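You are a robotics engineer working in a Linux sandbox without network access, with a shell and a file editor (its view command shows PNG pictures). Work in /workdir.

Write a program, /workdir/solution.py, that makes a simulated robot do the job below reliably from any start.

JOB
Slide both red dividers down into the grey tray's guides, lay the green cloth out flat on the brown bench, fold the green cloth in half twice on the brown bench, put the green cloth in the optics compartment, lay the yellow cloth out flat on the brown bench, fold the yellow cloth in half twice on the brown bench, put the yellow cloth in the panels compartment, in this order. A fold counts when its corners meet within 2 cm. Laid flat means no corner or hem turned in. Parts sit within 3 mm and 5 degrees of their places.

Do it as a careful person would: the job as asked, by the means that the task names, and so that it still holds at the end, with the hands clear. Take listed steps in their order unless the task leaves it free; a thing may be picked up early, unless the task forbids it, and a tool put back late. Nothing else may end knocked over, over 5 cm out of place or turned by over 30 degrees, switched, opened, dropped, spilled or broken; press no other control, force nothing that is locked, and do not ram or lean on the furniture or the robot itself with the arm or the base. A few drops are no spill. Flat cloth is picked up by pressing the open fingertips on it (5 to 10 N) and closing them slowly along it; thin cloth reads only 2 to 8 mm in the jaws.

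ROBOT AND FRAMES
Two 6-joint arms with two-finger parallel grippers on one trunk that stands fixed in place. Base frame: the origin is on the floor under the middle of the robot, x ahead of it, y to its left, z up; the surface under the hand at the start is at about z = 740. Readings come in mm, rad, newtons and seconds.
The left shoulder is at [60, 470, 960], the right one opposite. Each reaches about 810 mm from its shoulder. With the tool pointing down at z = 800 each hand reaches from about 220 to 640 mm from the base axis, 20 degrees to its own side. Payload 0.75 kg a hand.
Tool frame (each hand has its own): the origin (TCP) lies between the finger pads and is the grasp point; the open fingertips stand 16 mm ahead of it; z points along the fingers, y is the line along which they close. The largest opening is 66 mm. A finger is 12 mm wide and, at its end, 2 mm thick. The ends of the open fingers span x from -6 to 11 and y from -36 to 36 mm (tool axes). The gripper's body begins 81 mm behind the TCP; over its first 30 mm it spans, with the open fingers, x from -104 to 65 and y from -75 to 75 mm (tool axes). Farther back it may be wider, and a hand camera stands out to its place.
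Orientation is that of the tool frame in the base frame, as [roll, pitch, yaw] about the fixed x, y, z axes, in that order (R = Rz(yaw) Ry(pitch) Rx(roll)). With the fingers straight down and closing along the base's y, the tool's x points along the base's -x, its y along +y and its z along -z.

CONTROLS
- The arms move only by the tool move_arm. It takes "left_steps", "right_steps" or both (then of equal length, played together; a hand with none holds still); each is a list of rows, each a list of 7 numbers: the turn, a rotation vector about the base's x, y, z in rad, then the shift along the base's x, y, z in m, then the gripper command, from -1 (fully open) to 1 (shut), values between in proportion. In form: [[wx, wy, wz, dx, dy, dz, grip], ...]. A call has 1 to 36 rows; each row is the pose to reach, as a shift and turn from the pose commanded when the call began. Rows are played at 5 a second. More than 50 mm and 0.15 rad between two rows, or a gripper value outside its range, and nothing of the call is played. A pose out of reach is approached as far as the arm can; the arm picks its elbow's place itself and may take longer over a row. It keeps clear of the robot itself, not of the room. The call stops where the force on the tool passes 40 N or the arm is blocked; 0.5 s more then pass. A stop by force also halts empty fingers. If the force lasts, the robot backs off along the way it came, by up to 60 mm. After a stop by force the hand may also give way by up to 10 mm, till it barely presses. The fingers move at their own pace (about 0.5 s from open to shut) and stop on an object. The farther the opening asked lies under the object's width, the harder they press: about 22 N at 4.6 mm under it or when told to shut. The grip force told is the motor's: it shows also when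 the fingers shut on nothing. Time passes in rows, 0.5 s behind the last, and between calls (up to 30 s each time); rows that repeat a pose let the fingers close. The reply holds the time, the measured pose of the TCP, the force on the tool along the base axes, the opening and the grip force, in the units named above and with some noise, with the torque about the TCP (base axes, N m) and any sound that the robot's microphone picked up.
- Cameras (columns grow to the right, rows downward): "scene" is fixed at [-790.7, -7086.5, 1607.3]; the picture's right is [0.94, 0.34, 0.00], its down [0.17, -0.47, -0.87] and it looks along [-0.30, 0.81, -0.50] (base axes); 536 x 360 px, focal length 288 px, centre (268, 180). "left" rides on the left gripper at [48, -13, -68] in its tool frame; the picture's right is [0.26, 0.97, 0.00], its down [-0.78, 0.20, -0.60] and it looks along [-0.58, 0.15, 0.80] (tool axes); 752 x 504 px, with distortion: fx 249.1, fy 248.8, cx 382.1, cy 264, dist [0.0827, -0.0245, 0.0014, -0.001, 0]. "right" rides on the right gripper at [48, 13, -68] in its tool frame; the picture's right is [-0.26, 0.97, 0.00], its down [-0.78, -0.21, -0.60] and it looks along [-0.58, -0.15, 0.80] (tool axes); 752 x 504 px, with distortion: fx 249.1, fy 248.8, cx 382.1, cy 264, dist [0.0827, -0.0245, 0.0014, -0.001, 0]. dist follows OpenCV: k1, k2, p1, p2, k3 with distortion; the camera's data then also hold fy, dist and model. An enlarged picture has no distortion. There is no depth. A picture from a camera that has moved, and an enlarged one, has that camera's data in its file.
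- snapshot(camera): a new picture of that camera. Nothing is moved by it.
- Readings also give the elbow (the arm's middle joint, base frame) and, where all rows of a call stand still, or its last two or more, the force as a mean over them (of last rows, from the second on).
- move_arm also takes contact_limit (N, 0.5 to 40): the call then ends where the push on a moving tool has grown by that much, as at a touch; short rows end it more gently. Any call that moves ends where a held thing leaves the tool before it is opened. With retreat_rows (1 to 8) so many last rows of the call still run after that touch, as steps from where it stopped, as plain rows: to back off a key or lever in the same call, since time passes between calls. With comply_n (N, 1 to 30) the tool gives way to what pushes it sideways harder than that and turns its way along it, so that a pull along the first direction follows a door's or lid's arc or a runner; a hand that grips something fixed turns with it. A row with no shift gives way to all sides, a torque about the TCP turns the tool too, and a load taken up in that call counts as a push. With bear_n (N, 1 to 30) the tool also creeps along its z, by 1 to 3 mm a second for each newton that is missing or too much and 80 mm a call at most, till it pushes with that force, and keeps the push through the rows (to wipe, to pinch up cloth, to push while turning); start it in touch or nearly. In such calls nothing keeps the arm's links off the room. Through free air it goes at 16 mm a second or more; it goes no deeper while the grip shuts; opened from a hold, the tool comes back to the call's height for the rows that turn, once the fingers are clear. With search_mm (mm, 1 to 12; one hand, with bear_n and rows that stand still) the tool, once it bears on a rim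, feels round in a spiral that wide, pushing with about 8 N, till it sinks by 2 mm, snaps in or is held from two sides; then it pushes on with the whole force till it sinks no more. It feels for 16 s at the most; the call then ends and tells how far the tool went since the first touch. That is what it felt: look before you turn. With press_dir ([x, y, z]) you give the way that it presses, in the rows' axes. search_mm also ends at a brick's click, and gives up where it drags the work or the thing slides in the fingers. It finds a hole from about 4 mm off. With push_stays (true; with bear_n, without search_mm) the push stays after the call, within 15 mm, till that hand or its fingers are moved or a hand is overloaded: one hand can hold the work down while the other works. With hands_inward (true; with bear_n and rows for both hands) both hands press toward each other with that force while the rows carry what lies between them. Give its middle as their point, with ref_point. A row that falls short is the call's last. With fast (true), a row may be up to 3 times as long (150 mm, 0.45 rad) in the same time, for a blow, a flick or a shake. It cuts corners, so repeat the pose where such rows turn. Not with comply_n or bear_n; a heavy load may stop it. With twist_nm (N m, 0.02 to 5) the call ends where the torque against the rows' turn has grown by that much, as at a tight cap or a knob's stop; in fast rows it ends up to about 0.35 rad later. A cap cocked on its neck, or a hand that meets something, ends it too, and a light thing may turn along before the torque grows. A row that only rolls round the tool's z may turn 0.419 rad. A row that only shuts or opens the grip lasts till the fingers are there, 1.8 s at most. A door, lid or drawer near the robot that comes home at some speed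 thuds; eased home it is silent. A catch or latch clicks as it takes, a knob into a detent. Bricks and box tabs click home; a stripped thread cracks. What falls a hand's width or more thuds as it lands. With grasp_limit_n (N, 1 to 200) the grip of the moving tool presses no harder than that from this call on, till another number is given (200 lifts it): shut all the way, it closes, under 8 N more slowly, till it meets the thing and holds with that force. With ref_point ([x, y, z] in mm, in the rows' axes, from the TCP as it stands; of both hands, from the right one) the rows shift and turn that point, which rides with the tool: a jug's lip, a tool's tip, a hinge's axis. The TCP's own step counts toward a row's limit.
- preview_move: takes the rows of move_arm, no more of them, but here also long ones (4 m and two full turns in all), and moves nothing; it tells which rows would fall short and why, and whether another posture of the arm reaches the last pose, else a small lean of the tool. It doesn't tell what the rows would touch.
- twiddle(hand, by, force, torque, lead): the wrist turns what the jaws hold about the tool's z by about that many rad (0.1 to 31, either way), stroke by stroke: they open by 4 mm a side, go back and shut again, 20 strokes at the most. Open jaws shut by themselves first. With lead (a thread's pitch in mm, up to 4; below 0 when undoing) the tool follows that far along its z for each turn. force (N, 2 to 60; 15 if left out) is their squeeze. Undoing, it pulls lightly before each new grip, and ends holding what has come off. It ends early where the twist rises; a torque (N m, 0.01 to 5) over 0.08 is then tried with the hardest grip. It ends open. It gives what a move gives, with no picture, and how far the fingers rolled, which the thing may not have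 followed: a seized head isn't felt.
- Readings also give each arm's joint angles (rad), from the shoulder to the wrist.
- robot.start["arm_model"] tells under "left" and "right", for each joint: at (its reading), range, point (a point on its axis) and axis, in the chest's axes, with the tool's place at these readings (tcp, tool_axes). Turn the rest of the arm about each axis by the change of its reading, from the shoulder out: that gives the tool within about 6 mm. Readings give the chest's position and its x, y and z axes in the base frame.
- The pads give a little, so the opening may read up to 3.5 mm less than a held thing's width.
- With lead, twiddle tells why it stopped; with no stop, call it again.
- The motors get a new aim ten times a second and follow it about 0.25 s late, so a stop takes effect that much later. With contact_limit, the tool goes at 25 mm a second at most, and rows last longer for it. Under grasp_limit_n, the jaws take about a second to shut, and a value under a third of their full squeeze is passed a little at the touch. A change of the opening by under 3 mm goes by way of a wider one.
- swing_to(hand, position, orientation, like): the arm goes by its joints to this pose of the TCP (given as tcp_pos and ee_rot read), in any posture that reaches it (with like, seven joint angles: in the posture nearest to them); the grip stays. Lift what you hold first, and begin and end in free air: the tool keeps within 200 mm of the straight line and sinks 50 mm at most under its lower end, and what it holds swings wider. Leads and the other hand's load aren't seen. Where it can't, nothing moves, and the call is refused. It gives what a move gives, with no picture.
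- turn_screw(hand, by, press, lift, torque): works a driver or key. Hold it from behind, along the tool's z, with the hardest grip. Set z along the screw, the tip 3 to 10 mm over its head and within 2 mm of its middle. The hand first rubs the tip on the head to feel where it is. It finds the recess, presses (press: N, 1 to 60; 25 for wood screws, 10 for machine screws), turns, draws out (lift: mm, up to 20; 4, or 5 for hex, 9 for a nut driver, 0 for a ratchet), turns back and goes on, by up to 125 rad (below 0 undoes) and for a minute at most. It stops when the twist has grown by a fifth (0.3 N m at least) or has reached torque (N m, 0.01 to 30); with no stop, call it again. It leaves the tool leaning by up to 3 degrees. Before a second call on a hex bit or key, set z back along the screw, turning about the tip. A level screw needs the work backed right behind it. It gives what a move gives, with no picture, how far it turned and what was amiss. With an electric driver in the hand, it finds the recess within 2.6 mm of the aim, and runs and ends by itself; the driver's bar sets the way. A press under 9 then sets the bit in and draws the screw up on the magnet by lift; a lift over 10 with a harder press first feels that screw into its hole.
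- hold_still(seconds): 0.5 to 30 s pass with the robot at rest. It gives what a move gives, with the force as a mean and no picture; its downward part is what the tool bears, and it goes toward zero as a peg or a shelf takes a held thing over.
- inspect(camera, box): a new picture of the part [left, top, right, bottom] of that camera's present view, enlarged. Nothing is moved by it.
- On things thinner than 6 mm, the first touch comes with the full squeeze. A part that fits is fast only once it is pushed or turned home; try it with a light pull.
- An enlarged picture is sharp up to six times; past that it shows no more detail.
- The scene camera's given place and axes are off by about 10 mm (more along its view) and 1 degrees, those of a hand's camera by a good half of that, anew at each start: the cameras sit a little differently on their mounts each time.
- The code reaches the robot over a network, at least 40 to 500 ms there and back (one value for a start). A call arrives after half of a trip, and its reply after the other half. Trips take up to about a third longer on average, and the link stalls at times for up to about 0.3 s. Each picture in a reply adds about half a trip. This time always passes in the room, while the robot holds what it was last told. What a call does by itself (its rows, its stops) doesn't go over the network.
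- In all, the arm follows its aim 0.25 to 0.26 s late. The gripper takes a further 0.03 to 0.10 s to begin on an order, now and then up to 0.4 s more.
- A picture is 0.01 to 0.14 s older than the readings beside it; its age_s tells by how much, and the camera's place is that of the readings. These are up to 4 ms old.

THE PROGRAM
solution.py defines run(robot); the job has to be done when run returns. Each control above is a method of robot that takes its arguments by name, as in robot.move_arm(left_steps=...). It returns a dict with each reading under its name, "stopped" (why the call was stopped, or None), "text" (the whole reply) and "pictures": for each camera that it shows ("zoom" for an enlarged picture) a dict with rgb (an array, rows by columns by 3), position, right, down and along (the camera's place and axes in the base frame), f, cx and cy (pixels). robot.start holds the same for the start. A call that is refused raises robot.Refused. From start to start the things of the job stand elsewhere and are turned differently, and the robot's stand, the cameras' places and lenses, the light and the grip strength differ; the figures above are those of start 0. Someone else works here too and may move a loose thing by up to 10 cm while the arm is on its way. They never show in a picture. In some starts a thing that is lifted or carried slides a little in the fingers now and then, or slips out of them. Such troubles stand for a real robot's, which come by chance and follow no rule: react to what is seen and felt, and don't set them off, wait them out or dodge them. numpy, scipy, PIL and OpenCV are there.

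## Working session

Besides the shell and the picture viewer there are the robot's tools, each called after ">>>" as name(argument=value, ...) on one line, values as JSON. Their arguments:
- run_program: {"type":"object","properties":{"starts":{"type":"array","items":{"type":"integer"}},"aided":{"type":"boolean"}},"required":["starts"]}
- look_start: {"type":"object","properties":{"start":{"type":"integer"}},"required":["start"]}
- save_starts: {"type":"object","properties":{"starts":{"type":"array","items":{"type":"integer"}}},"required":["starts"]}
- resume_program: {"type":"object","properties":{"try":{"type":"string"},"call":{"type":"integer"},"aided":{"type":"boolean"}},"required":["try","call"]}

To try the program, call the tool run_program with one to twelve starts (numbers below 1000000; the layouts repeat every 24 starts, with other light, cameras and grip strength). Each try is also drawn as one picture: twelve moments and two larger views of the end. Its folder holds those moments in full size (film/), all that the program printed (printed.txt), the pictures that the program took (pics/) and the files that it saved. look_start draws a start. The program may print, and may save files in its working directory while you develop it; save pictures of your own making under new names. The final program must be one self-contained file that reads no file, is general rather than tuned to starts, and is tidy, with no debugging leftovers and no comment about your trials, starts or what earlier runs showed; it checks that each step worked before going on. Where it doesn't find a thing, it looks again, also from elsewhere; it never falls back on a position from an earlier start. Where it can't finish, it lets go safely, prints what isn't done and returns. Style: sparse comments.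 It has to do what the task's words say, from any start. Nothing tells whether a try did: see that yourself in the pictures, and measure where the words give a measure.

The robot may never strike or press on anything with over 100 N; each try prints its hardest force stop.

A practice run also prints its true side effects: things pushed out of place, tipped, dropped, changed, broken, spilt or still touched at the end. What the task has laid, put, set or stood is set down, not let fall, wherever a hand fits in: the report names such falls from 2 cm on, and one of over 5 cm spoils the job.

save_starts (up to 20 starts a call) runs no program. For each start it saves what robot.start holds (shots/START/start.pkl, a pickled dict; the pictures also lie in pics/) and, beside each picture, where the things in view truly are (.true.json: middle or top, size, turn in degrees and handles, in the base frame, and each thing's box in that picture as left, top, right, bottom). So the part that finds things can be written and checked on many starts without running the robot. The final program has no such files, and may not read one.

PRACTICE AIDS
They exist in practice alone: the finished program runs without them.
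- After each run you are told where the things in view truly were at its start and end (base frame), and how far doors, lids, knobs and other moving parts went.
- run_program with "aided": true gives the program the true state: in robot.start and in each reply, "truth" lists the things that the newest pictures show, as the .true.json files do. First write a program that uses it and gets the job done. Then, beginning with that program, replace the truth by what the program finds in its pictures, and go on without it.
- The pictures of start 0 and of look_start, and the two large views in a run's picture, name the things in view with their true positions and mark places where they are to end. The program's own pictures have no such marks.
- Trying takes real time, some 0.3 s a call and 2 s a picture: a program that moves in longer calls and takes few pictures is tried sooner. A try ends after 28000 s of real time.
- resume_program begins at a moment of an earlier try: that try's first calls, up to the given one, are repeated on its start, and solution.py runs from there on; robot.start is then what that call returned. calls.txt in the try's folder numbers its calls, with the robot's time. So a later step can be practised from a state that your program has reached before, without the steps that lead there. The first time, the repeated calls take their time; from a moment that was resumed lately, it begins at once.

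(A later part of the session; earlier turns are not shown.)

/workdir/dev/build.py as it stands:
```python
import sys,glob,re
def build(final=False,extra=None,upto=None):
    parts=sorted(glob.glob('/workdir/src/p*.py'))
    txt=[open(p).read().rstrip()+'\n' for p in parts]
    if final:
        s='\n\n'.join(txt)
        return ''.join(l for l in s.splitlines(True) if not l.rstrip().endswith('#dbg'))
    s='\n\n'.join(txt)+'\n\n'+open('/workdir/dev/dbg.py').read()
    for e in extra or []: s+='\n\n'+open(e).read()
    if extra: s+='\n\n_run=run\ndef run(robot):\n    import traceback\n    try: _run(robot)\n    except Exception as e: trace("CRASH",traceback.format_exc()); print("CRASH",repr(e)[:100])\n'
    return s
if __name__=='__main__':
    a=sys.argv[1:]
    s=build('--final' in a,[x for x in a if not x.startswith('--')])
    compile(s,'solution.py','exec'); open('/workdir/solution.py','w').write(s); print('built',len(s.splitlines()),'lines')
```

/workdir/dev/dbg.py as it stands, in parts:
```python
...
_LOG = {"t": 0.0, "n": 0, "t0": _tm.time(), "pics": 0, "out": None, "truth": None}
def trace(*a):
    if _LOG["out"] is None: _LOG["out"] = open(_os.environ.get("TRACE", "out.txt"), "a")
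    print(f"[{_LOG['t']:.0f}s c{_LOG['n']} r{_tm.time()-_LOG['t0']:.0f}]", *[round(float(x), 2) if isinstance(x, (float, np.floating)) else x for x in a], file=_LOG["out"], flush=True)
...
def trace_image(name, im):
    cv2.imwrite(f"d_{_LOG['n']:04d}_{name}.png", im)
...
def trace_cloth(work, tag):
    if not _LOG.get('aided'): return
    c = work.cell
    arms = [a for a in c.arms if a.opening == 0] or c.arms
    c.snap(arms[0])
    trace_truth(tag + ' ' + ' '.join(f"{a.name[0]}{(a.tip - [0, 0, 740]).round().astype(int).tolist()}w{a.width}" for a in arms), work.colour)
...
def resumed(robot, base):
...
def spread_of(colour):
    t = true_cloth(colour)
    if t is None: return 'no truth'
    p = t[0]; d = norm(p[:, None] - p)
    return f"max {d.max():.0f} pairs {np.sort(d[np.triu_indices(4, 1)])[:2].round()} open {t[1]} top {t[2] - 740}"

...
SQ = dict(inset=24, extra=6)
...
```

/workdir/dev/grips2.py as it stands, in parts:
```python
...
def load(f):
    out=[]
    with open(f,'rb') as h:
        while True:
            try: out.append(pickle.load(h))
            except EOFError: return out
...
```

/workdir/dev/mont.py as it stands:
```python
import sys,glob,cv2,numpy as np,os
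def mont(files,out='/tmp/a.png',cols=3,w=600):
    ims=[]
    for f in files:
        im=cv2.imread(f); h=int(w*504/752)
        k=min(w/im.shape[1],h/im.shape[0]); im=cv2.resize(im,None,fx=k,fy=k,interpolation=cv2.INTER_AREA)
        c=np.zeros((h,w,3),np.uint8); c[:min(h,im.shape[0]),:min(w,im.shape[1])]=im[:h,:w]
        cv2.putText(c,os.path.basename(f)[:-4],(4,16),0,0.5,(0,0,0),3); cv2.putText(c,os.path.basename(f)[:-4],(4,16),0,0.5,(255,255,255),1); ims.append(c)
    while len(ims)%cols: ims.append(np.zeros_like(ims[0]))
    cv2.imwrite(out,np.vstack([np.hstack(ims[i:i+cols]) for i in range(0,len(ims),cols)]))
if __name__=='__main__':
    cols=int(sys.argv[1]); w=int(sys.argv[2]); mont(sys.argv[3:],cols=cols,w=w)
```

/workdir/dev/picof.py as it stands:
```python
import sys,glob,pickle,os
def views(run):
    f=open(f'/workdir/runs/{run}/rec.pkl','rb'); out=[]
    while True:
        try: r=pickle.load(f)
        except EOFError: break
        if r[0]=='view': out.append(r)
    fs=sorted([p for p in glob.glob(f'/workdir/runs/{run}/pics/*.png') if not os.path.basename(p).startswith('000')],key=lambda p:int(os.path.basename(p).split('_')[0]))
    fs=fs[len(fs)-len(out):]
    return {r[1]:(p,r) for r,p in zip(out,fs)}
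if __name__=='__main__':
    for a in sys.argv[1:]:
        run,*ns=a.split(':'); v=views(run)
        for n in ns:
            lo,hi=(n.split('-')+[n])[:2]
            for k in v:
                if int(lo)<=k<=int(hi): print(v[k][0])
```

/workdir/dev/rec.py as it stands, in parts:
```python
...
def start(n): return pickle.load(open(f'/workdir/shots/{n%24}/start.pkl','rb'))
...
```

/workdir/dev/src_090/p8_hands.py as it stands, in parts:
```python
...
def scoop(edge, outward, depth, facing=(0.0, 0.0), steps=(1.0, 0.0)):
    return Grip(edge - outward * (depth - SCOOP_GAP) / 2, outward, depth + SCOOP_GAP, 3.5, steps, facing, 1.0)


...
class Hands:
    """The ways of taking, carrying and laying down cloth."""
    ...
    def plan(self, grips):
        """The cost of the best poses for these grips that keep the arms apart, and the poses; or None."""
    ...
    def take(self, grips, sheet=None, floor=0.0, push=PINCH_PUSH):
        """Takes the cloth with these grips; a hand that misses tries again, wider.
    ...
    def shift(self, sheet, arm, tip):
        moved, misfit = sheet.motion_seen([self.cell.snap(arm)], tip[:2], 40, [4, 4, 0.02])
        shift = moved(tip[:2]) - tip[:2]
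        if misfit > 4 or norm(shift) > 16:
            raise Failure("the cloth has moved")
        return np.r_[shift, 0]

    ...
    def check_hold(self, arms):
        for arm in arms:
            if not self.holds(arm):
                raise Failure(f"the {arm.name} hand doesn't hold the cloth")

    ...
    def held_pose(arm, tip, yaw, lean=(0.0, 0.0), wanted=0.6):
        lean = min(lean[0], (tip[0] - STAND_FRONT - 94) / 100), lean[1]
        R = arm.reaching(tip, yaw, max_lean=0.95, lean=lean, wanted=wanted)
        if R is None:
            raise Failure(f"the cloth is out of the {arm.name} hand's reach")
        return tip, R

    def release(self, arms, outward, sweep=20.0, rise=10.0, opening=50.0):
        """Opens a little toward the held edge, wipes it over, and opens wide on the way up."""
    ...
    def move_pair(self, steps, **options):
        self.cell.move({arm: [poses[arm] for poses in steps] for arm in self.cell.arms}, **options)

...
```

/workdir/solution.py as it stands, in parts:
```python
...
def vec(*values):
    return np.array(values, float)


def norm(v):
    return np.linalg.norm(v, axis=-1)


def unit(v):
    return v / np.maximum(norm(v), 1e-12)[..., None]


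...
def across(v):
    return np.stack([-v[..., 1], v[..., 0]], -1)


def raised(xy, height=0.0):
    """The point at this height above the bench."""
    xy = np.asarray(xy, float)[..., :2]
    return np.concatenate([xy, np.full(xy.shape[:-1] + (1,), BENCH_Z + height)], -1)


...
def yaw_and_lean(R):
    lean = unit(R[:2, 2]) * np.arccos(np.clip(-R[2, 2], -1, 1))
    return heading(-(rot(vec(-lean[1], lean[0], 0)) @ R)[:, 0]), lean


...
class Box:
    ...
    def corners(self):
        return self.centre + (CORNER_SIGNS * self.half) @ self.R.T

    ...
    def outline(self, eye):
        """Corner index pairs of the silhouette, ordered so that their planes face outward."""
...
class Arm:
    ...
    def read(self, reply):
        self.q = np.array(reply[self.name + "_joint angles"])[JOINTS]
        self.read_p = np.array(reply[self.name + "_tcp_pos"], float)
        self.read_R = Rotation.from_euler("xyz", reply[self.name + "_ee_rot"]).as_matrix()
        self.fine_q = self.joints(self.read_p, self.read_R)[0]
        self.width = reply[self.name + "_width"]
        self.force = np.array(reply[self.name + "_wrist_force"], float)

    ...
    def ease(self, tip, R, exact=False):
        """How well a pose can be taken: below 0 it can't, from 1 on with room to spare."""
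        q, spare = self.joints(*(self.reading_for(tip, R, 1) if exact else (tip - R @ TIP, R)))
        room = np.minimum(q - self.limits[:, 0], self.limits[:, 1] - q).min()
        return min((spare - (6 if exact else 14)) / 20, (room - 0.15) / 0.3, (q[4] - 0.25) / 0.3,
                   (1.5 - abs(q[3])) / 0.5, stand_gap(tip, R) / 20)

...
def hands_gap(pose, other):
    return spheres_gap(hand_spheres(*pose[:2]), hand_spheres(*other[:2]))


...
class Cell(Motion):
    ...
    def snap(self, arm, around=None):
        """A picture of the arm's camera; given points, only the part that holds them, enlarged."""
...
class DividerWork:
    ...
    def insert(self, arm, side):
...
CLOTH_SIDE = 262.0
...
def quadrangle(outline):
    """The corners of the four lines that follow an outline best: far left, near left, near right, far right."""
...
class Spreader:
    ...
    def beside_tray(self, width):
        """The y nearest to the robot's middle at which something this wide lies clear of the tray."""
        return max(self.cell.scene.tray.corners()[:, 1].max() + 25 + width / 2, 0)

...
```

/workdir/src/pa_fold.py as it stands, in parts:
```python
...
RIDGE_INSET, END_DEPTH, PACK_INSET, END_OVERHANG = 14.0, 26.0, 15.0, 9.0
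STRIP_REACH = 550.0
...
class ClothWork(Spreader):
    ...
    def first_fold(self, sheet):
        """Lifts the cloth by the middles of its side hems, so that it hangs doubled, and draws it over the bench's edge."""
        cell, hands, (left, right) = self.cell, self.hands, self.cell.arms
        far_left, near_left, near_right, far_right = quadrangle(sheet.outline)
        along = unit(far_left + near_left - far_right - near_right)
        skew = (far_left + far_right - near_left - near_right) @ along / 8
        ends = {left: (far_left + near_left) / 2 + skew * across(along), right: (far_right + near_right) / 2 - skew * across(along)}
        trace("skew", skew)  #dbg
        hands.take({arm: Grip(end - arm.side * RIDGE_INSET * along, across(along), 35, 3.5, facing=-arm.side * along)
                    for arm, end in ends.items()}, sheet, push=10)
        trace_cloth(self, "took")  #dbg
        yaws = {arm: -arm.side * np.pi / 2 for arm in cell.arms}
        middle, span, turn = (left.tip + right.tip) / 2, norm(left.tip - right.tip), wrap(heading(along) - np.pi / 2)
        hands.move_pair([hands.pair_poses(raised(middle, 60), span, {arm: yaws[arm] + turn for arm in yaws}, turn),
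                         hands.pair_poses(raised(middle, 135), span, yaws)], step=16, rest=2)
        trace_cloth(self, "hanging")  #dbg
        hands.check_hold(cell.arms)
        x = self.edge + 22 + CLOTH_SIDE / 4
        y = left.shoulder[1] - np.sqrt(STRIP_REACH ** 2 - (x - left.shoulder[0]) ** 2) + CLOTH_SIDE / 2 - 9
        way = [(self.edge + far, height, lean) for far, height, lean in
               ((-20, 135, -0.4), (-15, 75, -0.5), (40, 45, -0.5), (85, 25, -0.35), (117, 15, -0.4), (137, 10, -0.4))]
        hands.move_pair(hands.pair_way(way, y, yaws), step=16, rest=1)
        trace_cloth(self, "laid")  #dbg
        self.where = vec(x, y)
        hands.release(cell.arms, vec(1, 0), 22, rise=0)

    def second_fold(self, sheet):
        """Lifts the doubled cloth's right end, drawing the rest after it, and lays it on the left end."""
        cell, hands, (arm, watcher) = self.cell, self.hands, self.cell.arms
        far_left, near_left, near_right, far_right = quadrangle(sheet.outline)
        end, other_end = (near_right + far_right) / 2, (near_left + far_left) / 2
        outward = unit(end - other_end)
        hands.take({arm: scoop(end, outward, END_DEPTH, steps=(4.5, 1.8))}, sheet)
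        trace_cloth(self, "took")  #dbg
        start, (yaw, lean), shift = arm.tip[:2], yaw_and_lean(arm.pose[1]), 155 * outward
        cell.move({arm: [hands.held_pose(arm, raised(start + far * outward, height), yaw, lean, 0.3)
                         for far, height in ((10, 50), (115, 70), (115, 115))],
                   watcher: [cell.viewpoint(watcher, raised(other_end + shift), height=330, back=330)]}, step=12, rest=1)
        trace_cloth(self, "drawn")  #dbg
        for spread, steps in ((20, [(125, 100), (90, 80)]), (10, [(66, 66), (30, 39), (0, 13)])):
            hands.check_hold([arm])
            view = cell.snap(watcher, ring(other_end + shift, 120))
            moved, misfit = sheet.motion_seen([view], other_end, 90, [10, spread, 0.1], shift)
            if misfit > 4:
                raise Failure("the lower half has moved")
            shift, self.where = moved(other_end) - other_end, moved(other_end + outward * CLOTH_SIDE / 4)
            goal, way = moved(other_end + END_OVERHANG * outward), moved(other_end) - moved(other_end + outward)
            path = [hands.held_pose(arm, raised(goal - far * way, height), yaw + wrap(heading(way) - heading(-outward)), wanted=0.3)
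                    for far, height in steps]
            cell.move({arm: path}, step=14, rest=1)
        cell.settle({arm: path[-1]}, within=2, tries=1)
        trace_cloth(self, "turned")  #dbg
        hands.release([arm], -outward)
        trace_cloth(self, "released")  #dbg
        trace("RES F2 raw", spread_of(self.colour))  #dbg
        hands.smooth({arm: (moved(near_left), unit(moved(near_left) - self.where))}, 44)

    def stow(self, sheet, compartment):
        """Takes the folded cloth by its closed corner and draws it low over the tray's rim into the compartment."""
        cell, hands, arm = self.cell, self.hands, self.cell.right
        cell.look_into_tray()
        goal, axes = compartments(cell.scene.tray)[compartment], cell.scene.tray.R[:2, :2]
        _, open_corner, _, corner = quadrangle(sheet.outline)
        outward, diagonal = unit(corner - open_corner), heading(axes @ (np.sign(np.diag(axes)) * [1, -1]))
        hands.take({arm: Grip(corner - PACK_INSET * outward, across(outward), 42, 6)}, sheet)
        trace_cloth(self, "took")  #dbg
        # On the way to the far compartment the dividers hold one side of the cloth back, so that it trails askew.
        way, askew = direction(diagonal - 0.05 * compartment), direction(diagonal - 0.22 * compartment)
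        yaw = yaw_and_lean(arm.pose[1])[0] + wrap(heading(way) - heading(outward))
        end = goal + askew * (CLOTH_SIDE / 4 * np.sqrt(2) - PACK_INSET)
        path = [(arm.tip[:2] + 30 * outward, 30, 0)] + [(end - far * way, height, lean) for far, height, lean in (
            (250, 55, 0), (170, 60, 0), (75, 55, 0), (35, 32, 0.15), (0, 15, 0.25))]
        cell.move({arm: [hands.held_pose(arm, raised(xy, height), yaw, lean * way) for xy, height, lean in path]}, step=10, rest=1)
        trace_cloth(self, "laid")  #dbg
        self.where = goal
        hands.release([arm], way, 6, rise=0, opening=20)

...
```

```bash
cd /workdir; cat src/p4*.py; cat dev/dbg.py dev/x37.py dev/x32.py
```

```text
TRAVEL_HEIGHT = 110.0
OVERVIEWS = (0, 4, 7, 8)


def survey_pose(arm, x, y, z, yaw, lean):
    tip = vec(x, y * arm.side, z)
    bearing = arm.bearing(tip)
    return tip, tool_rotation(bearing + arm.side * yaw, lean * direction(bearing))


def compartments(tray):
    """The middles of the two large compartments, the nearer one first."""
    return tray.centre[:2] + np.outer([-1, 1], tray.R[:2, 0]) * np.sign(tray.R[0, 0]) * COMPARTMENT_OFFSET


class Cell(Motion):
    """The robot at its bench: looking, and getting about safely."""

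    def __init__(self, robot):
        super().__init__(robot)
        self.scene = None

    def snap(self, arm, around=None):
        """A picture of the arm's camera; given points, only the part that holds them, enlarged."""
        box = None
        if around is not None:
            blank = View(self.robot.start["pictures"][arm.name], arm)
            blank.told = arm.read_p + arm.read_R @ arm.told_mount[0], arm.read_R @ arm.told_mount[1]
            blank.place()
            pixels, size = blank.project(around), np.array(blank.rgb.shape[1::-1])
            zoom = np.clip((size / np.ptp(pixels, axis=0)).min(), 1, 5)
            corner = np.clip((pixels.min(0) + pixels.max(0) - size / zoom) / 2, 0, size - size / zoom)
            box = [int(c) for c in np.r_[corner, corner + size / zoom]] if zoom > 1.3 else None
        reply = self.robot.inspect(camera=arm.name, box=box) if box else self.robot.snapshot(camera=arm.name)
        if not box:
            arm.follow(reply["pictures"][arm.name])
        view = View(reply["pictures"]["zoom" if box else arm.name], arm)
        trace_view(view, reply, "zoom" if box else "snap")  #dbg
        return view

    def survey(self):
        """Looks round from several postures and fits the scene and the arms' errors."""
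        views = []
        for shift in (0.0, 0.3):
            for x, y, z, yaw, lean in SURVEY_POSES:
                self.move({arm: [survey_pose(arm, x, y, z, yaw - shift, lean)] for arm in self.arms}, rest=1)
                views += [self.snap(arm) for arm in self.arms]
            try:
                self.scene = Scene(self.arms, views)
            except Failure as failure:
                print(failure)
                continue
            if self.scene.misfit < 0.0015 and self.scene.support > 0.6:
                views = [view for i, view in enumerate(views[-2 * len(SURVEY_POSES):]) if i // 2 in OVERVIEWS]
                for view in views:
                    view.place()
                return views
        raise Failure("the bench and the tray couldn't be measured")

    def rest_pose(self, arm):
        tip = vec(330, 330 * arm.side, BENCH_Z + 240)
        return tip, tool_rotation(arm.bearing(tip))

    def park(self, arm):
        if norm(arm.tip - self.rest_pose(arm)[0]) > 30:
            self.go({arm: self.rest_pose(arm)})

    def route(self, arm, tip, R, *opening, height=TRAVEL_HEIGHT):
        """Waypoints that rise to a safe height, cross, and come down to the pose."""
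        here, now = arm.pose
        path, level = [], BENCH_Z + height
        if norm(tip[:2] - here[:2]) > 40 or norm(rotvec(R @ now.T)) > 0.5:
            if here[2] < level - 10:
                path.append((raised(here, height), now))
            if tip[2] < level - 10:
                path.append((raised(tip, height), R, *opening))
        return path + [(tip, R, *opening)]

    def travel(self, goals, height, **options):
        """Moves the hands together, or one after the other where their ways cross."""
        routes = {arm: self.route(arm, *goal, height=height) for arm, goal in goals.items()}
        plans = [routes] + [routes | {late: [late.pose] * len(routes[early]) + routes[late]}
                            for early, late in permutations(routes, 2)]
        for plan in plans[:-1]:
            with suppress(Failure):
                return self.move(plan, **options)
        return self.move(plans[-1], **options)

    def go(self, goals, height=TRAVEL_HEIGHT, **options):
        if not self.travel(goals, height, **options):
            trace("go stopped")  #dbg
            self.move({arm: [(arm.tip + [25 * (stand_gap(*arm.pose) < 20), 0, 30], arm.pose[1])] for arm in goals})
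            if not self.travel(goals, height + 30, **options):
                raise Failure("an arm is blocked on its way")

    def viewpoint(self, arm, target, height=430.0, back=230.0):
        """A pose with the camera this high and about this far back, the target clear of the fingers."""
        sight = unit(vec(-0.27, 0.11 * arm.side, 0.96))
        for extra in range(0, 500, 20):
            way = direction(arm.bearing(target))
            eye = raised(target[:2] - way * (back + extra), height)
            pitch = np.arctan2(back + extra, eye[2] - target[2]) - np.arctan2(-sight[0], sight[2])
            R = tool_rotation(heading(way), pitch * way) @ rot(vec(np.arcsin(sight[1]), 0, 0))
            tip = eye + R @ (TIP - arm.mount[0])
            if arm.ease(tip, R) > 0.3:
                return tip, R
            if norm(eye[:2] - arm.shoulder[:2]) < 330:
                break
        return self.rest_pose(arm)

    def let_go(self):
        """Opens both hands where they are and draws them up and back."""
        for arm in self.arms:
            if arm.opening < 25:
                self.set_opening({arm: 28}, rows=2)
        self.go({arm: (*self.rest_pose(arm), MAX_OPENING) for arm in self.arms})

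    def look_round(self):
        """Pictures of the whole working part of the bench."""
        views = []
        for x, y, z, yaw, lean in (SURVEY_POSES[i] for i in OVERVIEWS):
            self.go({arm: survey_pose(arm, x, y, z, yaw, lean) + (MAX_OPENING,) for arm in self.arms}, rest=1)
            views += [self.snap(arm) for arm in self.arms]
        self.scene.track_tray(views, self.scene.sketch_tray(views))
        return views

    def look_into_tray(self):
        """Two pictures from over the tray's middle, facing either way across it."""
        arm, views = self.right, []
        for _ in range(3):
            for way in sorted((1, -1), key=lambda way: way * (arm.pose[1][:, 0] @ self.scene.tray.R[:, 1])):
                facing = way * self.scene.tray.R[:2, 1]
                tip = raised(self.scene.tray.centre[:2] - 50 * facing - 13 * across(facing), 150)
                R = arm.reaching(tip, heading(facing), lean=-0.15 * facing)
                if R is None:
                    raise Failure("the tray is out of reach")
                self.go({arm: (tip, R, MAX_OPENING)}, rest=1)
                views.append(self.snap(arm))
            if self.scene.track_tray(views[-2:]) < 15:
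                break
        return views[-2:]

    def look_at_compartment(self, middle):
        arm = self.right
        self.go({arm: (*self.viewpoint(arm, raised(middle), height=300, back=60), MAX_OPENING)}, rest=1)
        return self.snap(arm, ring(middle, 130))
import pickle as _pk, time as _tm, os as _os
np.set_printoptions(precision=2, suppress=True, linewidth=200)
_LOG = {"t": 0.0, "n": 0, "t0": _tm.time(), "pics": 0, "out": None, "truth": None}
def trace(*a):
    if _LOG["out"] is None: _LOG["out"] = open(_os.environ.get("TRACE", "out.txt"), "a")
    print(f"[{_LOG['t']:.0f}s c{_LOG['n']} r{_tm.time()-_LOG['t0']:.0f}]", *[round(float(x), 2) if isinstance(x, (float, np.floating)) else x for x in a], file=_LOG["out"], flush=True)
def _rec(*a):
    with open("rec.pkl", "ab") as f: _pk.dump(a, f)
def trace_call(steps, options):
    _rec("call", steps, options)
def trace_reply(m, reply):
    _LOG["t"] = reply["time_s"]; _LOG["n"] += 1
    _rec("reply", {k: v for k, v in reply.items() if k != "pictures"})
    if reply["stopped"]: trace("STOP", reply["stopped"][:110])
    for line in reply["text"].splitlines():
        if "sound" in line or "heard" in line or "short" in line or "reach" in line: trace("TEXT", line[:200])
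def trace_view(view, reply, tag):
    _LOG["n"] += 1; _LOG["pics"] += 1; _LOG["truth"] = reply.get("truth")
    view.id = _LOG["n"]
    _rec("view", _LOG["n"], tag, view.arm.name, dict(K=view.K, dist=view.dist, told=view.told, p=view.p, R=view.R, q=view.arm.q, width=view.width, mount=view.arm.mount), reply.get("truth"))
def truth(name):
    return [t for t in _LOG["truth"] or [] if t["name"] == name]
def trace_image(name, im):
    cv2.imwrite(f"d_{_LOG['n']:04d}_{name}.png", im)
def trace_box(view, *boxes):
    im = view.rgb[..., ::-1].copy()
    for box, col in zip(boxes[::-1], [(0, 255, 0), (255, 200, 0)]):
        c = box.corners()
        for i, j in box.outline(view.p):
            px = view.project(np.linspace(c[i], c[j], 20)); cv2.polylines(im, [np.rint(px * 16).astype(np.int32)], False, col, 1, cv2.LINE_AA, 4)
    cv2.imwrite(f"d_{_LOG['n']:04d}_box.jpg", im)
def true_cloth(colour):
    t = truth(colour + ' cloth')
    return (np.array(t[0]['own_corners']) + _LOG.get('off', 0), t[0]['lies_open'], t[0]['top_z']) if t else None
def trace_truth(tag, colour):
    t = true_cloth(colour)
    trace(tag, *([(t[0] - [0, 0, 740]).round().astype(int).tolist(), t[1], t[2] - 740] if t else ['no truth']))
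def trace_cloth(work, tag):
    if not _LOG.get('aided'): return
    c = work.cell
    arms = [a for a in c.arms if a.opening == 0] or c.arms
    c.snap(arms[0])
    trace_truth(tag + ' ' + ' '.join(f"{a.name[0]}{(a.tip - [0, 0, 740]).round().astype(int).tolist()}w{a.width}" for a in arms), work.colour)
def trace_sheet(work, sh):
    ims = []
    for v in sh.views:
        px = v.project(raised(sh.plan.xy, 2)).astype(np.float32)
        ims.append(cv2.remap(v.rgb[..., ::-1], px[..., 0], px[..., 1], cv2.INTER_LINEAR))
    im = np.max(ims, 0).copy()
    cv2.polylines(im, [np.rint(sh.plan.cells(sh.outline)).astype(np.int32)], True, (255, 255, 255), 1)
    for t in sh.tips()[:7]: cv2.circle(im, tuple(int(x) for x in sh.plan.cells(t.xy)), int(2 + 8 * t.trust), (0, 0, 255), 1)
    t = true_cloth(work.colour)
    if t:
        for p in t[0]: cv2.drawMarker(im, tuple(int(x) for x in sh.plan.cells(p)), (255, 0, 0), cv2.MARKER_CROSS, 7, 1)
    cx, cy = np.clip(sh.plan.cells(sh.centre).astype(int), 150, im.shape[0] - 150)
    cv2.imwrite(f"d_{_LOG['n']:04d}_sheet.jpg", np.rot90(im[cy - 150:cy + 150, cx - 150:cx + 150][::-1], 1))
    try:
        q = quadrangle(sh.outline)
        trace(f"look {work.colour} area {sh.cover:.3f} sure {sh.sure.mean():.2f} sides", sh.measures()[1].round(), 'gaps', norm(sh.outline[:, None] - q).min(0).round(1), q.round().astype(int).tolist())
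    except Exception as e: trace('look', sh.cover, repr(e))
    trace_truth('   truth', work.colour)
def trace_start(robot, c):
    b = [t for t in robot.start.get('truth', []) if t['name'] == 'brown bench']
    _LOG['aided'] = 'truth' in robot.start
    if b: _LOG['off'] = np.r_[c.scene.bench.centre[:2] - b[0]['top'][:2], 0]
    _pk.dump(({a.name: (a.errors, a.mount, a.told_mount) for a in c.arms}, [(b.centre, b.R, b.half) for b in (c.scene.bench, c.scene.tray)], _LOG.get('off')), open('state.pkl', 'wb'))
class _Proxy:
    def __init__(s, robot, start): s.r, s.start = robot, start
    def __getattr__(s, k): return getattr(s.r, k)
def resumed(robot, base):
    st = int(base.split('start')[-1])
    c = Cell(_Proxy(robot, _pk.load(open(f'/workdir/shots/{st}/start.pkl', 'rb'))))
    arms, boxes, _LOG['off'] = _pk.load(open(f'/workdir/runs/{base}/state.pkl', 'rb'))
    _LOG['aided'] = True
    if _LOG['off'] is None: _LOG['off'] = 0
    for a in c.arms:
        a.errors, a.mount, a.told_mount = arms[a.name]; a.read(robot.start); a.aimed = a.fine_q
        a.opening = 0 if a.width < 14 else a.width
    c.scene = Scene.__new__(Scene); c.scene.bench, c.scene.tray = [Box(*b) for b in boxes]
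    _pk.dump((arms, boxes, _LOG['off']), open('state.pkl', 'wb'))
    return c
def next_job():
    L = open('/workdir/dev/queue.txt').read().splitlines()
    open('/workdir/dev/queue.txt', 'w').write('\n'.join(L[1:]))
    return L[0]
def result(*a):
    print(_os.path.basename(_os.getcwd()), *a, file=open('/workdir/dev/results.txt', 'a'), flush=True)

def I(a): return np.rint(a).astype(int).tolist()
def spread_of(colour):
    t = true_cloth(colour)
    if t is None: return 'no truth'
    p = t[0]; d = norm(p[:, None] - p)
    return f"max {d.max():.0f} pairs {np.sort(d[np.triu_indices(4, 1)])[:2].round()} open {t[1]} top {t[2] - 740}"

def trace_failure(f):
    import traceback
    trace("FAIL", f, '<', ' '.join(f"{x.name}" for x in traceback.extract_tb(f.__traceback__)[1:]))
def lay_variant(work, way, far, near): return way

def trace_miss(h, grips):
    for a in grips:
        if not h.holds(a): trace_image('miss', h.cell.snap(a).rgb[..., ::-1])
def work_on(c, colour, where):
    w = ClothWork.__new__(ClothWork)
    w.cell, w.colour, w.hands, w.edge, w.where, w.marks = c, colour, Hands(c), c.scene.bench.corners()[:, 0].min(), vec(*where), []
    w.random = np.random.default_rng(0); w.best, w.stale, w.missed, w.touches = 0.0, 0, 0, []
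    return w
def watch(c, arm, target, height=260, back=330):
    pose=c.viewpoint(arm, raised(target, 20), height=height, back=back); old=c.rest_pose
    c.rest_pose=lambda a: pose if a is arm else old(a)
    def shot(tag, where=target, r=110):
        pts=np.vstack([raised(np.array(where)[:2]+r*direction(np.arange(8)*np.pi/4),z) for z in (0,50)])
        trace_image('w'+tag, c.snap(arm, pts).rgb[..., ::-1])
    return shot

def trace_watch(work, tag, r=130):
    if not _LOG.get('watch'): return
    c = work.cell; arm = c.left if c.left.opening else c.right; p = c.other(arm).tip
    pose = c.viewpoint(arm, p - 50 * UP, height=260, back=330)
    c.go({arm: pose}, rest=1)
    trace_image('w' + tag, c.snap(arm, np.vstack([raised(p[:2] + r * direction(np.arange(8) * np.pi / 4), z) for z in (0, p[2] - 740)])).rgb[..., ::-1])

def pairs_of(colour):
    t = true_cloth(colour)
    if t is None: return 'no truth'
    p = t[0]; o = np.argsort(-p[:, 1]); a, b = (p[sorted(k, key=lambda i: p[i, 2])] for k in (o[:2], o[2:]))
    return f"L{I(a[1] - a[0])} R{I(b[1] - b[0])}"

SQ = dict(inset=24, extra=6)
def flat_of(colour):
    t = true_cloth(colour)
    if t is None: return 'no truth'
    p = t[0]; return f"dt {norm(p[0] - p[2]) - norm(p[1] - p[3]):.0f} z {I(p[:, 2] - 740)} open {t[1]} top {t[2] - 740}"

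def trace_close(work, sheet):
    c = work.cell; k = quadrangle(sheet.outline)[1]
    trace_image('close', c.snap(c.left, ring(k + [20, -20], 60)).rgb[..., ::-1])
def run(robot):
    global P
    job = next_job(); P = dict(where=(415, 0), colour='green', do='q12s', comp=0); P.update(eval('dict(' + job + ')')); SQ.update(P.get('sq', {}))
    trace(job, _tm.strftime('%T'))
    c = resumed(robot, P['base']); w = work_on(c, P['colour'], P['where']); out = []
    sheet = w.look(230 if '1' in P['do'] or 'q' in P['do'] else 190)
    try:
        for d in P['do']:
            if d == 'q':
                out += [flat_of(w.colour)]; w.square_up(sheet); sheet = w.look(); out += ['Q', flat_of(w.colour)]
            if d == '1':
                w.first_fold(sheet); sheet = w.look(190); out += ['F1', is_folded(sheet, 1), pairs_of(w.colour)]
            if d == '2':
                w.second_fold(sheet); sheet = w.look(140); out += ['F2', is_folded(sheet, 2), spread_of(w.colour)]
            if d == 's':
                w.stow(sheet, P['comp']); out += ['stow', w.lies_stowed(P['comp']), spread_of(w.colour)]
            if d == 'r':
                w.run(P['comp']); out += ['run', spread_of(w.colour)]
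    except Failure as f: trace_failure(f); out += [f]
    trace('RES', *out, _tm.strftime('%T')); result(job, '|', *out)
MOST_STEPS = 26
```

```bash
cd /workdir; python - <<'E'
import re
s=open('src/pa_fold.py').read()
a=s.index('    def second_fold'); b=s.index('    def stow')
open('dev/old_f2.py','w').write(s[a:b])
new='''    def second_fold(self, sheet):
        """Lifts the strip by the middles of its long sides, so that it hangs doubled, and lays it down trailing."""
        cell, hands, (left, right) = self.cell, self.hands, self.cell.arms
        _, near_left, near_right, _ = quadrangle(sheet.outline)
        along = unit(near_left - near_right)
        middle = (near_left + near_right) / 2 + SQ.get('off', 0) * along
        ridge = sheet.outline[np.abs((sheet.outline - middle) @ along) < 8]
        depths = (middle - ridge) @ across(along)
        near, far = (middle - across(along) * np.median(depths[(depths > 65) == beyond]) for beyond in (False, True))
        hands.take({left: scoop(far, -across(along), SQ.get('dc', 22), -along, SQ.get('sc', (2.0, 0.5))),
                    right: scoop(near, across(along), SQ.get('dh', END_DEPTH), along, SQ.get('sh', (4.5, 1.8)))}, sheet)
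        trace_cloth(self, "took")  #dbg
        span, x = norm(left.tip - right.tip) + SQ.get('span', 0), (near[0] + far[0]) / 2
        y = max(cell.scene.tray.corners()[:, 1].max() + 120, -30)

        def poses(y, height):
            return {arm: hands.held_pose(arm, raised((x + arm.side * span / 2, y), height), -arm.side * np.pi / 2,
                                         (0, -arm.side * 0.6), 0.3) for arm in cell.arms}

        hands.move_pair([poses(middle[1], 60), poses(middle[1] + 20, 120), poses(y + 160, 145)], step=14, rest=2)
        trace_cloth(self, "hanging")  #dbg
        trace_both(self, "hang")  #dbg
        hands.check_hold(cell.arms)
        hands.move_pair([poses(y + far, height) for far, height in ((124, 130), (80, 108), (48, 75), (25, 36), (14, 16), (0, 11))], step=12, rest=1)
        trace_cloth(self, "laid")  #dbg
        trace_both(self, "laid")  #dbg
        self.where = vec(x, y + 60)
        hands.release(cell.arms, vec(0, -1), 6, rise=0)
        trace("RES F2 raw", spread_of(self.colour))  #dbg

'''
s=s[:a]+new+s[b:]
s=s.replace("""        y = left.shoulder[1] - np.sqrt(STRIP_REACH ** 2 - (x - left.shoulder[0]) ** 2) + CLOTH_SIDE / 2 - 9
""","""        y = max(self.beside_tray(CLOTH_SIDE + 40), 45)
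""")
open('src/pa_fold.py','w').write(s)
s=open('src/p8_hands.py').read()
s=s.replace("""        if misfit > 4 or norm(shift) > 16:
""","""        if 4 < misfit < np.inf or norm(shift) > 16:
""")
open('src/p8_hands.py','w').write(s)
open('dev/dbg.py','a').write('''
def trace_both(work, tag):
    if not _LOG.get('aided') or not SQ.get('pics', 1): return
    for a in work.cell.arms: trace_image(tag + a.name[0], work.cell.snap(a).rgb[..., ::-1])
''')
E
cat > /tmp/t.py <<'E'
import sys,pickle; sys.path.insert(0,'/workdir')
import os; os.environ['TRACE']='/dev/stdout'
from solution import *
import solution as S
class R: pass
r=R(); r.start=pickle.load(open('/workdir/shots/3/start.pkl','rb'))
os.chdir('/tmp'); c=resumed(r,'064_start3'); h=Hands(c)
for edge in (235,285):
  for ys in (45,60):
    near,far=vec(edge+22,ys),vec(edge+152,ys); along=vec(0,1)
    p=h.plan({c.left: scoop(far,-across(along),22,-along), c.right: scoop(near,across(along),26,along)})
    print(edge,ys,p and (round(p[0],2),[(a.name,np.degrees(yaw_and_lean(R)[0]).round(),yaw_and_lean(R)[1].round(2)) for a,(t,R) in p[1].items()], hands_gap(*p[1].values())))
  x=edge+87
  for y,z in ((45,60),(130,145),(164,145),(94,130),(-5,36),(-30,11)):
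    try:
      P={arm: h.held_pose(arm, raised((x + arm.side * 41, y), z), -arm.side * np.pi / 2,(0, -arm.side * 0.6), 0.3) for arm in c.arms}
      print('  ',y,z,[yaw_and_lean(R)[1].round(2) for t,R in P.values()],hands_gap(*P.values()).round(),[round(a.ease(*P[a]),2) for a in c.arms])
    except Failure as f: print('  ',y,z,f)
E
python dev/build.py dev/x37.py; python /tmp/t.py
```

```text
built 2419 lines
235 45 (np.float64(3.34), [('left', np.float64(-105.0), array([-0.12, -0.43])), ('right', np.float64(75.0), array([0.12, 0.43]))], np.float64(25.83632526423))
235 60 (np.float64(1.96), [('left', np.float64(-90.0), array([-0. , -0.6])), ('right', np.float64(90.0), array([0. , 0.6]))], np.float64(27.204206813683854))
   45 60 [array([-0. , -0.6]), array([-0. ,  0.6])] 9.0 [np.float64(0.99), np.float64(0.63)]
   130 145 [array([-0. , -0.6]), array([-0. ,  0.6])] 9.0 [np.float64(1.49), np.float64(1.2)]
   164 145 [array([-0. , -0.6]), array([-0. ,  0.6])] 9.0 [np.float64(1.44), np.float64(0.75)]
   94 130 [array([-0. , -0.6]), array([-0. ,  0.6])] 9.0 [np.float64(1.43), np.float64(1.34)]
   -5 36 [array([-0. , -0.6]), array([-0. ,  0.6])] 9.0 [np.float64(0.93), np.float64(0.39)]
   -30 11 [array([-0. , -0.6]), array([-0. ,  0.6])] 9.0 [np.float64(0.88), np.float64(0.3)]
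285 45 (np.float64(1.98), [('left', np.float64(-90.0), array([-0. , -0.6])), ('right', np.float64(90.0), array([0. , 0.6]))], np.float64(27.204206813683854))
285 60 (np.float64(1.98), [('left', np.float64(-90.0), array([-0. , -0.6])), ('right', np.float64(90.0), array([0. , 0.6]))], np.float64(27.204206813683854))
   45 60 [array([-0. , -0.6]), array([-0. ,  0.6])] 9.0 [np.float64(1.33), np.float64(0.95)]
   130 145 [array([-0. , -0.6]), array([-0. ,  0.6])] 9.0 [np.float64(1.57), np.float64(0.88)]
   164 145 [array([-0. , -0.6]), array([0.02, 0.65])] 12.0 [np.float64(1.52), np.float64(0.5)]
   94 130 [array([-0. , -0.6]), array([-0. ,  0.6])] 9.0 [np.float64(1.58), np.float64(1.24)]
   -5 36 [array([-0. , -0.6]), array([-0. ,  0.6])] 9.0 [np.float64(0.93), np.float64(0.7)]
   -30 11 [array([-0. , -0.6]), array([-0. ,  0.6])] 9.0 [np.float64(0.58), np.float64(0.58)]
```

```bash
cd /workdir; python - <<'E'
s=open('src/pa_fold.py').read()
s=s.replace("x = self.edge + 22 + CLOTH_SIDE / 4\n","x = max(self.edge + 22, 275) + CLOTH_SIDE / 4\n")
s=s.replace("""        way = [(self.edge + far, height, lean) for far, height, lean in
               ((-20, 135, -0.4), (-15, 75, -0.5), (40, 45, -0.5), (85, 25, -0.35), (117, 15, -0.4), (137, 10, -0.4))]
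""","""        way = [(self.edge - 20, 135, -0.4), (self.edge - 15, 75, -0.5), (self.edge + 40, 45, -0.5), (self.edge + 85, 25, -0.35),
               (x + 30, 15, -0.4), (x + 50, 10, -0.4)]
""")
s=s.replace("(0, -arm.side * 0.6), 0.3)","(0, -arm.side * 0.7), 0.3)")
open('src/pa_fold.py','w').write(s)
E
python dev/build.py dev/x37.py; printf "base='064_start3',do='12'\nbase='064_start1',do='q12'\n" > dev/queue.txt
```

```text
built 2419 lines
```

>>> resume_program(try="064_start3", call=166, aided=true)

```text
start 3: the program ran to its end; ended at 356 s after 40 calls; force stops 0; side effects: optics cloth is still touched; picture: runs/091_start3/film.png
truly, at the start (base frame, mm): divider middle [328.0, -45.0, 762.0], turned 97.0 degrees; divider middle [509.0, -60.0, 762.0], turned -122.0 degrees; green cloth middle [331.0, 352.0, 758.0], its own corners [[328.0, 333.0, 740.0], [302.0, 270.0, 762.0], [346.0, 247.0, 746.0], [390.0, 421.0, 741.0]], 29% lying open; brown bench top [585.0, 0.0, 740.0], turned -90.0 degrees; optics compartment top [365.0, -310.0, 744.0], turned -90.0 degrees; yellow cloth middle [601.0, 262.0, 758.0], its own corners [[512.0, 333.0, 741.0], [565.0, 268.0, 741.0], [595.0, 176.0, 741.0], [687.0, 203.0, 745.0]], 23% lying open; panels compartment top [589.0, -310.0, 744.0], turned -90.0 degrees; cloth tray middle [477.0, -310.0, 757.0], turned -90.0 degrees
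truly, at the end (base frame, mm): divider middle [455.0, -310.0, 766.0], turned -90.0 degrees; green cloth middle [342.0, 50.0, 748.0], its own corners [[282.0, -75.0, 744.0], [283.0, -65.0, 750.0], [272.0, 168.0, 741.0], [297.0, 181.0, 743.0]], 42% lying open; brown bench top [585.0, 0.0, 740.0], turned -90.0 degrees; yellow cloth middle [675.0, 375.0, 754.0], its own corners [[615.0, 362.0, 757.0], [650.0, 387.0, 744.0], [655.0, 353.0, 741.0], [716.0, 284.0, 742.0]], 26% lying open; cloth tray middle [476.0, -310.0, 757.0], turned -90.0 degrees
```

```bash
cd /workdir; cut -c1-230 runs/091_start3/out.txt | head -60; ls runs/091_start3
```

```text
[0s c0 r0] base='064_start3',do='12' 07:03:53
[291s c3 r3] look green area 1.011 sure 1.00 sides [264. 265. 262. 258.] gaps [0.3 4.9 7.2 4.2] [[548, 118], [284, 131], [290, -135], [551, -140]]
[291s c3 r3]    truth [[549, -142, 1], [289, -129, 13], [286, 127, 8], [547, 120, 1]] 0.99 13.0
[291s c3 r3] skew -3.3
[294s c5 r7] motion [-0.88  2.31] 0.42 0.55 62
[294s c6 r8] motion [ 0.05 -1.65] 0.01 0.3 71
[308s c11 r26] closed [([0.2, -0.1, 2.6], 4.5), ([-1.2, -2.3, 3.0], 1.6)]
[309s c12 r29] STOP stopped in row 4 (left hand): the held thing left the tool; the commanded pose is now the measured one
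[310s c13 r30] took [('l', 0.0, -89, 0.3), ('r', 1.6, 90, 0.3)]
[311s c15 r33] motion [ 0.04 -4.05] 1.82 1.06 54
[323s c19 r48] closed [([1.7, -0.3, 2.9], 4.3)]
[324s c20 r51] took [('l', 2.0, -89, 0.3)]
[324s c21 r52] took l[416, 108, 17]w2.0 r[417, -125, 19]w1.6 [[529, -136, 1], [310, -132, 12], [308, 125, 1], [506, 128, 1]] 0.82 33.0
[327s c23 r58] hanging l[415, 107, 134]w2.0 r[416, -128, 128]w1.6 [[428, -132, 12], [410, -131, 14], [403, 126, 20], [441, 119, 47]] 0.1 147.0
[334s c25 r120] laid l[391, 163, 15]w2.0 r[390, -72, 13]w1.6 [[274, -80, 3], [279, -79, 12], [277, 178, 6], [297, 183, 1]] 0.48 31.0
[342s c30 r182] look green area 0.507 sure 1.00 sides [137. 271. 128. 255.] gaps [ 3.3 10.5  7.5 11.9] [[410, 174], [274, 187], [276, -84], [404, -81]]
[342s c30 r182]    truth [[274, -79, 3], [279, -79, 11], [277, 178, 6], [296, 183, 1]] 0.49 17.0
[342s c30 r182] folded? 1 [ 6.  9. -3. -7.] [ 3. 11.  8. 12.] 2.17
[345s c32 r186] motion [-2.33 -0.36] -0.66 0.39 56
[345s c33 r188] motion [-1.28 -0.  ] 0.02 0.29 52
[354s c38 r210] closed [([1.6, 4.6, 3.7], 1.6), ([-3.0, -0.8, 4.8], 1.4)]
[356s c39 r215] took [('l', 1.6, -88, 0.6), ('r', 1.3, 92, 0.61)]
[356s c40 r217] took l[374, 50, 20]w1.6 r[307, 53, 20]w1.3 [[279, -79, 4], [280, -69, 10], [269, 164, 1], [294, 177, 3]] 0.42 33.0
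[356s c40 r217] FAIL the hands would meet < second_fold move_pair move
[356s c40 r217] RES F1 True L[-19, -5, 5] R[5, 0, 8] the hands would meet 07:07:29
calls.txt
d_0003_sheet.jpg
d_0030_sheet.jpg
film
film.png
out.txt
pics
printed.txt
rec.pkl
solution.py
state.pkl
```

```bash
cd /workdir; ls runs/091_start3/pics | tail -12; python dev/picof.py 091_start3:32-40; python dev/mont.py 2 750 runs/091_start3/d_0030_sheet.jpg $(python dev/picof.py 091_start3:32-40)
```

```text
229_left.json
229_left.png
234_zoom.json
234_zoom.png
235_zoom.json
235_zoom.png
237_left.json
237_left.png
238_right.json
238_right.png
245_left.json
245_left.png
/workdir/runs/091_start3/pics/237_left.png
/workdir/runs/091_start3/pics/238_right.png
/workdir/runs/091_start3/pics/245_left.png
```

View /tmp/a.png

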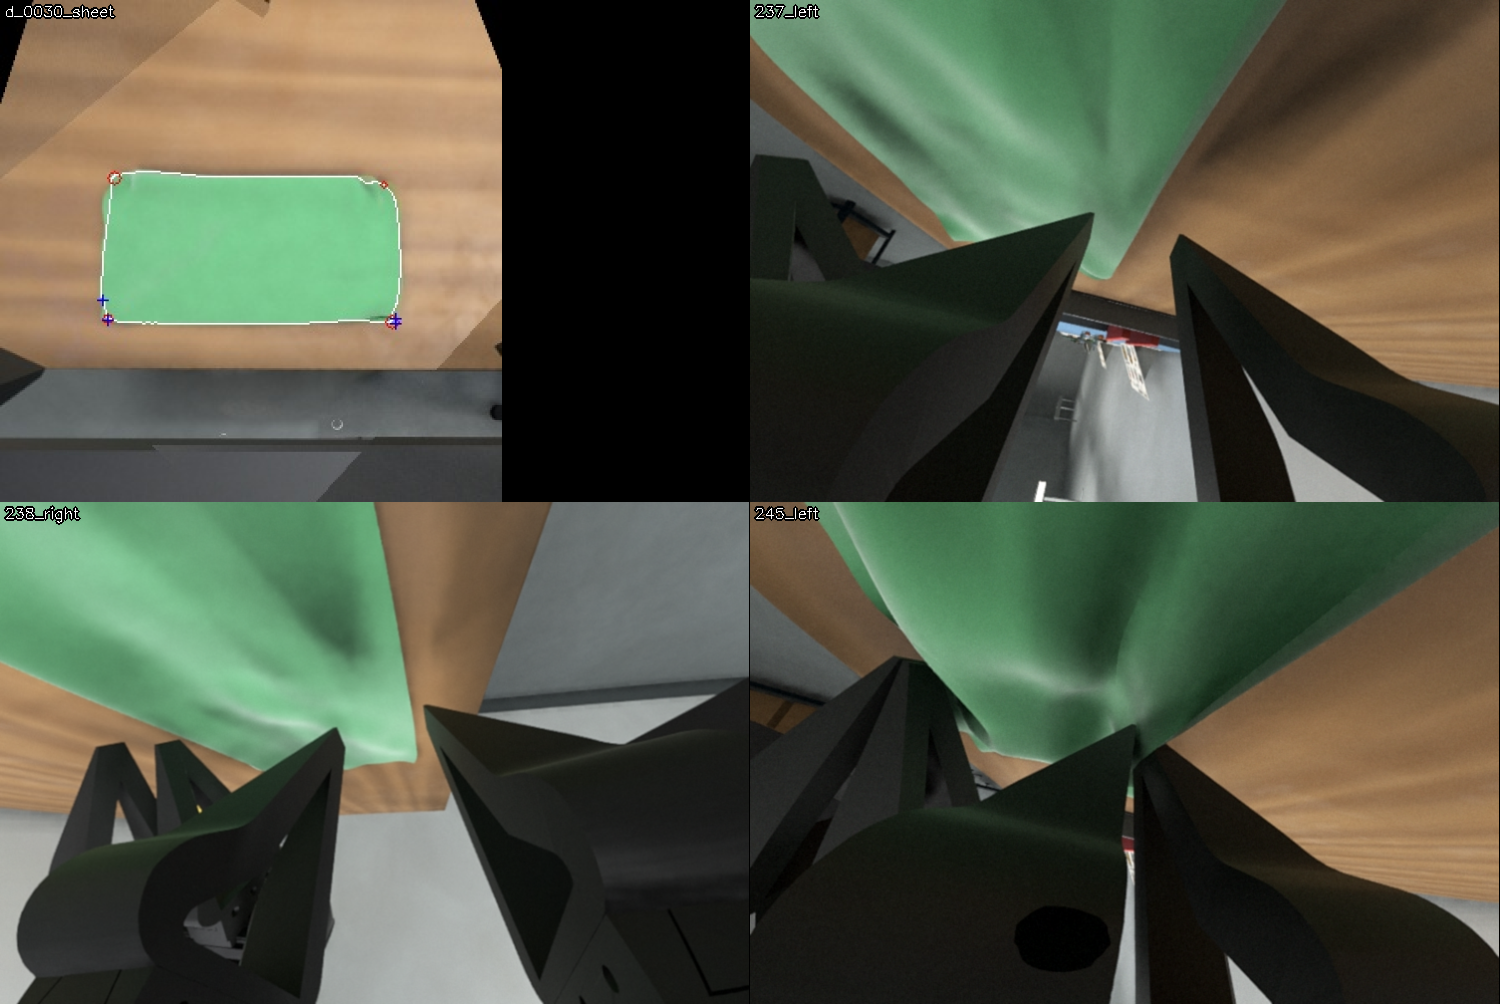

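```bash
cd /workdir; python - <<'E'
s=open('src/pa_fold.py').read()
s=s.replace("span, x = norm(left.tip - right.tip) + SQ.get('span', 0), (near[0] + far[0]) / 2","span, x = SQ.get('span', 84), (near[0] + far[0]) / 2")
s=s.replace("(0, -arm.side * 0.7), 0.3)","(0, -arm.side * 0.65), 0.3)")
s=s.replace("[poses(middle[1], 60), ","[poses(middle[1], 35), ")
open('src/pa_fold.py','w').write(s)
E
python dev/build.py dev/x37.py; printf "base='064_start3',do='2',where=(342,50)\n" > dev/queue.txt; sed -n '190,200p' runs/091_start3/calls.txt | cut -c1-150
```

```text
built 2419 lines
190 334.1 s move_arm
191 334.2 s snapshot
192 335.7 s move_arm
193 338.6 s move_arm
194 341.5 s move_arm
195 341.6 s inspect
196 341.7 s inspect
197 345.4 s move_arm
198 345.6 s snapshot
199 345.8 s snapshot
200 347.1 s move_arm
```

>>> resume_program(try="091_start3", call=196, aided=true)

```text
start 3: the program ran to its end; ended at 377 s after 26 calls; force stops 0; side effects: none; picture: runs/092_start3/film.png
truly, at the start (base frame, mm): divider middle [328.0, -45.0, 762.0], turned 97.0 degrees; divider middle [509.0, -60.0, 762.0], turned -122.0 degrees; green cloth middle [331.0, 352.0, 758.0], its own corners [[328.0, 333.0, 740.0], [302.0, 270.0, 762.0], [346.0, 247.0, 746.0], [390.0, 421.0, 741.0]], 29% lying open; brown bench top [585.0, 0.0, 740.0], turned -90.0 degrees; optics compartment top [365.0, -310.0, 744.0], turned -90.0 degrees; yellow cloth middle [601.0, 262.0, 758.0], its own corners [[512.0, 333.0, 741.0], [565.0, 268.0, 741.0], [595.0, 176.0, 741.0], [687.0, 203.0, 745.0]], 23% lying open; panels compartment top [589.0, -310.0, 744.0], turned -90.0 degrees; cloth tray middle [477.0, -310.0, 757.0], turned -90.0 degrees
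truly, at the end (base frame, mm): divider middle [497.0, -310.0, 766.0], turned 90.0 degrees; divider middle [455.0, -310.0, 766.0], turned -90.0 degrees; green cloth middle [358.0, 8.0, 751.0], its own corners [[331.0, 56.0, 743.0], [295.0, -32.0, 741.0], [278.0, 86.0, 741.0], [324.0, 101.0, 741.0]], 31% lying open; brown bench top [585.0, 0.0, 740.0], turned -90.0 degrees; yellow cloth middle [675.0, 375.0, 754.0], its own corners [[615.0, 362.0, 757.0], [650.0, 387.0, 744.0], [655.0, 353.0, 741.0], [716.0, 284.0, 742.0]], 26% lying open; panels compartment top [588.0, -310.0, 744.0], turned -90.0 degrees
```

```bash
cd /workdir; cut -c1-230 runs/092_start3/out.txt | head -60; ls runs/092_start3
```

```text
[0s c0 r90] base='064_start3',do='2',where=(342,50) 07:12:41
[343s c3 r94] look green area 0.506 sure 1.00 sides [136. 271. 128. 255.] gaps [ 3.3 11.5  7.9 12.3] [[409, 173], [273, 187], [276, -84], [404, -81]]
[343s c3 r94]    truth [[274, -79, 3], [279, -79, 11], [277, 178, 6], [296, 183, 1]] 0.49 17.0
[347s c5 r99] motion [-1.84  0.01] -0.62 0.37 59
[347s c6 r100] motion [-1.34  0.  ] -0.03 0.28 52
[356s c11 r114] closed [([7.1, 2.5, 3.6], 1.6), ([-4.4, 0.5, 4.5], 1.1)]
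[357s c12 r118] took [('l', 1.6, -88, 0.6), ('r', 1.1, 92, 0.61)]
[357s c13 r119] took l[373, 52, 17]w1.6 r[307, 52, 20]w1.1 [[276, -78, 3], [278, -69, 10], [268, 165, 2], [293, 178, 3]] 0.42 30.0
[361s c15 r129] hanging l[379, 130, 145]w1.6 r[299, 129, 150]w1.1 [[355, 64, 1], [285, 93, 60], [302, 208, 42], [372, 184, 1]] 0.22 157.0
[367s c19 r144] laid l[382, -29, 14]w1.6 r[299, -28, 10]w1.1 [[328, 56, 2], [294, -31, 0], [271, 85, 1], [319, 102, 2]] 0.3 31.0
[372s c23 r156] RES F2 raw max 135 pairs [47. 51.] open 0.3 top 31.0
[376s c26 r160] look green area 0.303 sure 1.00 sides [152. 190. 124. 133.] gaps [21.6  8.5  9.9  9.5] [[421, 93], [268, 84], [299, -103], [407, -40]]
[376s c26 r160]    truth [[328, 52, 3], [292, -36, 1], [275, 82, 1], [321, 97, 1]] 0.31 37.0
[376s c26 r160] RES F2 False max 136 pairs [46. 48.] open 0.31 top 37.0 07:13:51
calls.txt
d_0003_sheet.jpg
d_0016_hangl.png
d_0017_hangr.png
d_0020_laidl.png
d_0021_laidr.png
d_0026_sheet.jpg
film
film.png
out.txt
pics
printed.txt
rec.pkl
solution.py
state.pkl
```

```bash
cd /workdir; python dev/mont.py 3 600 runs/092_start3/d_00{16,17,20,21,26}*
```

```text
(no output)
```

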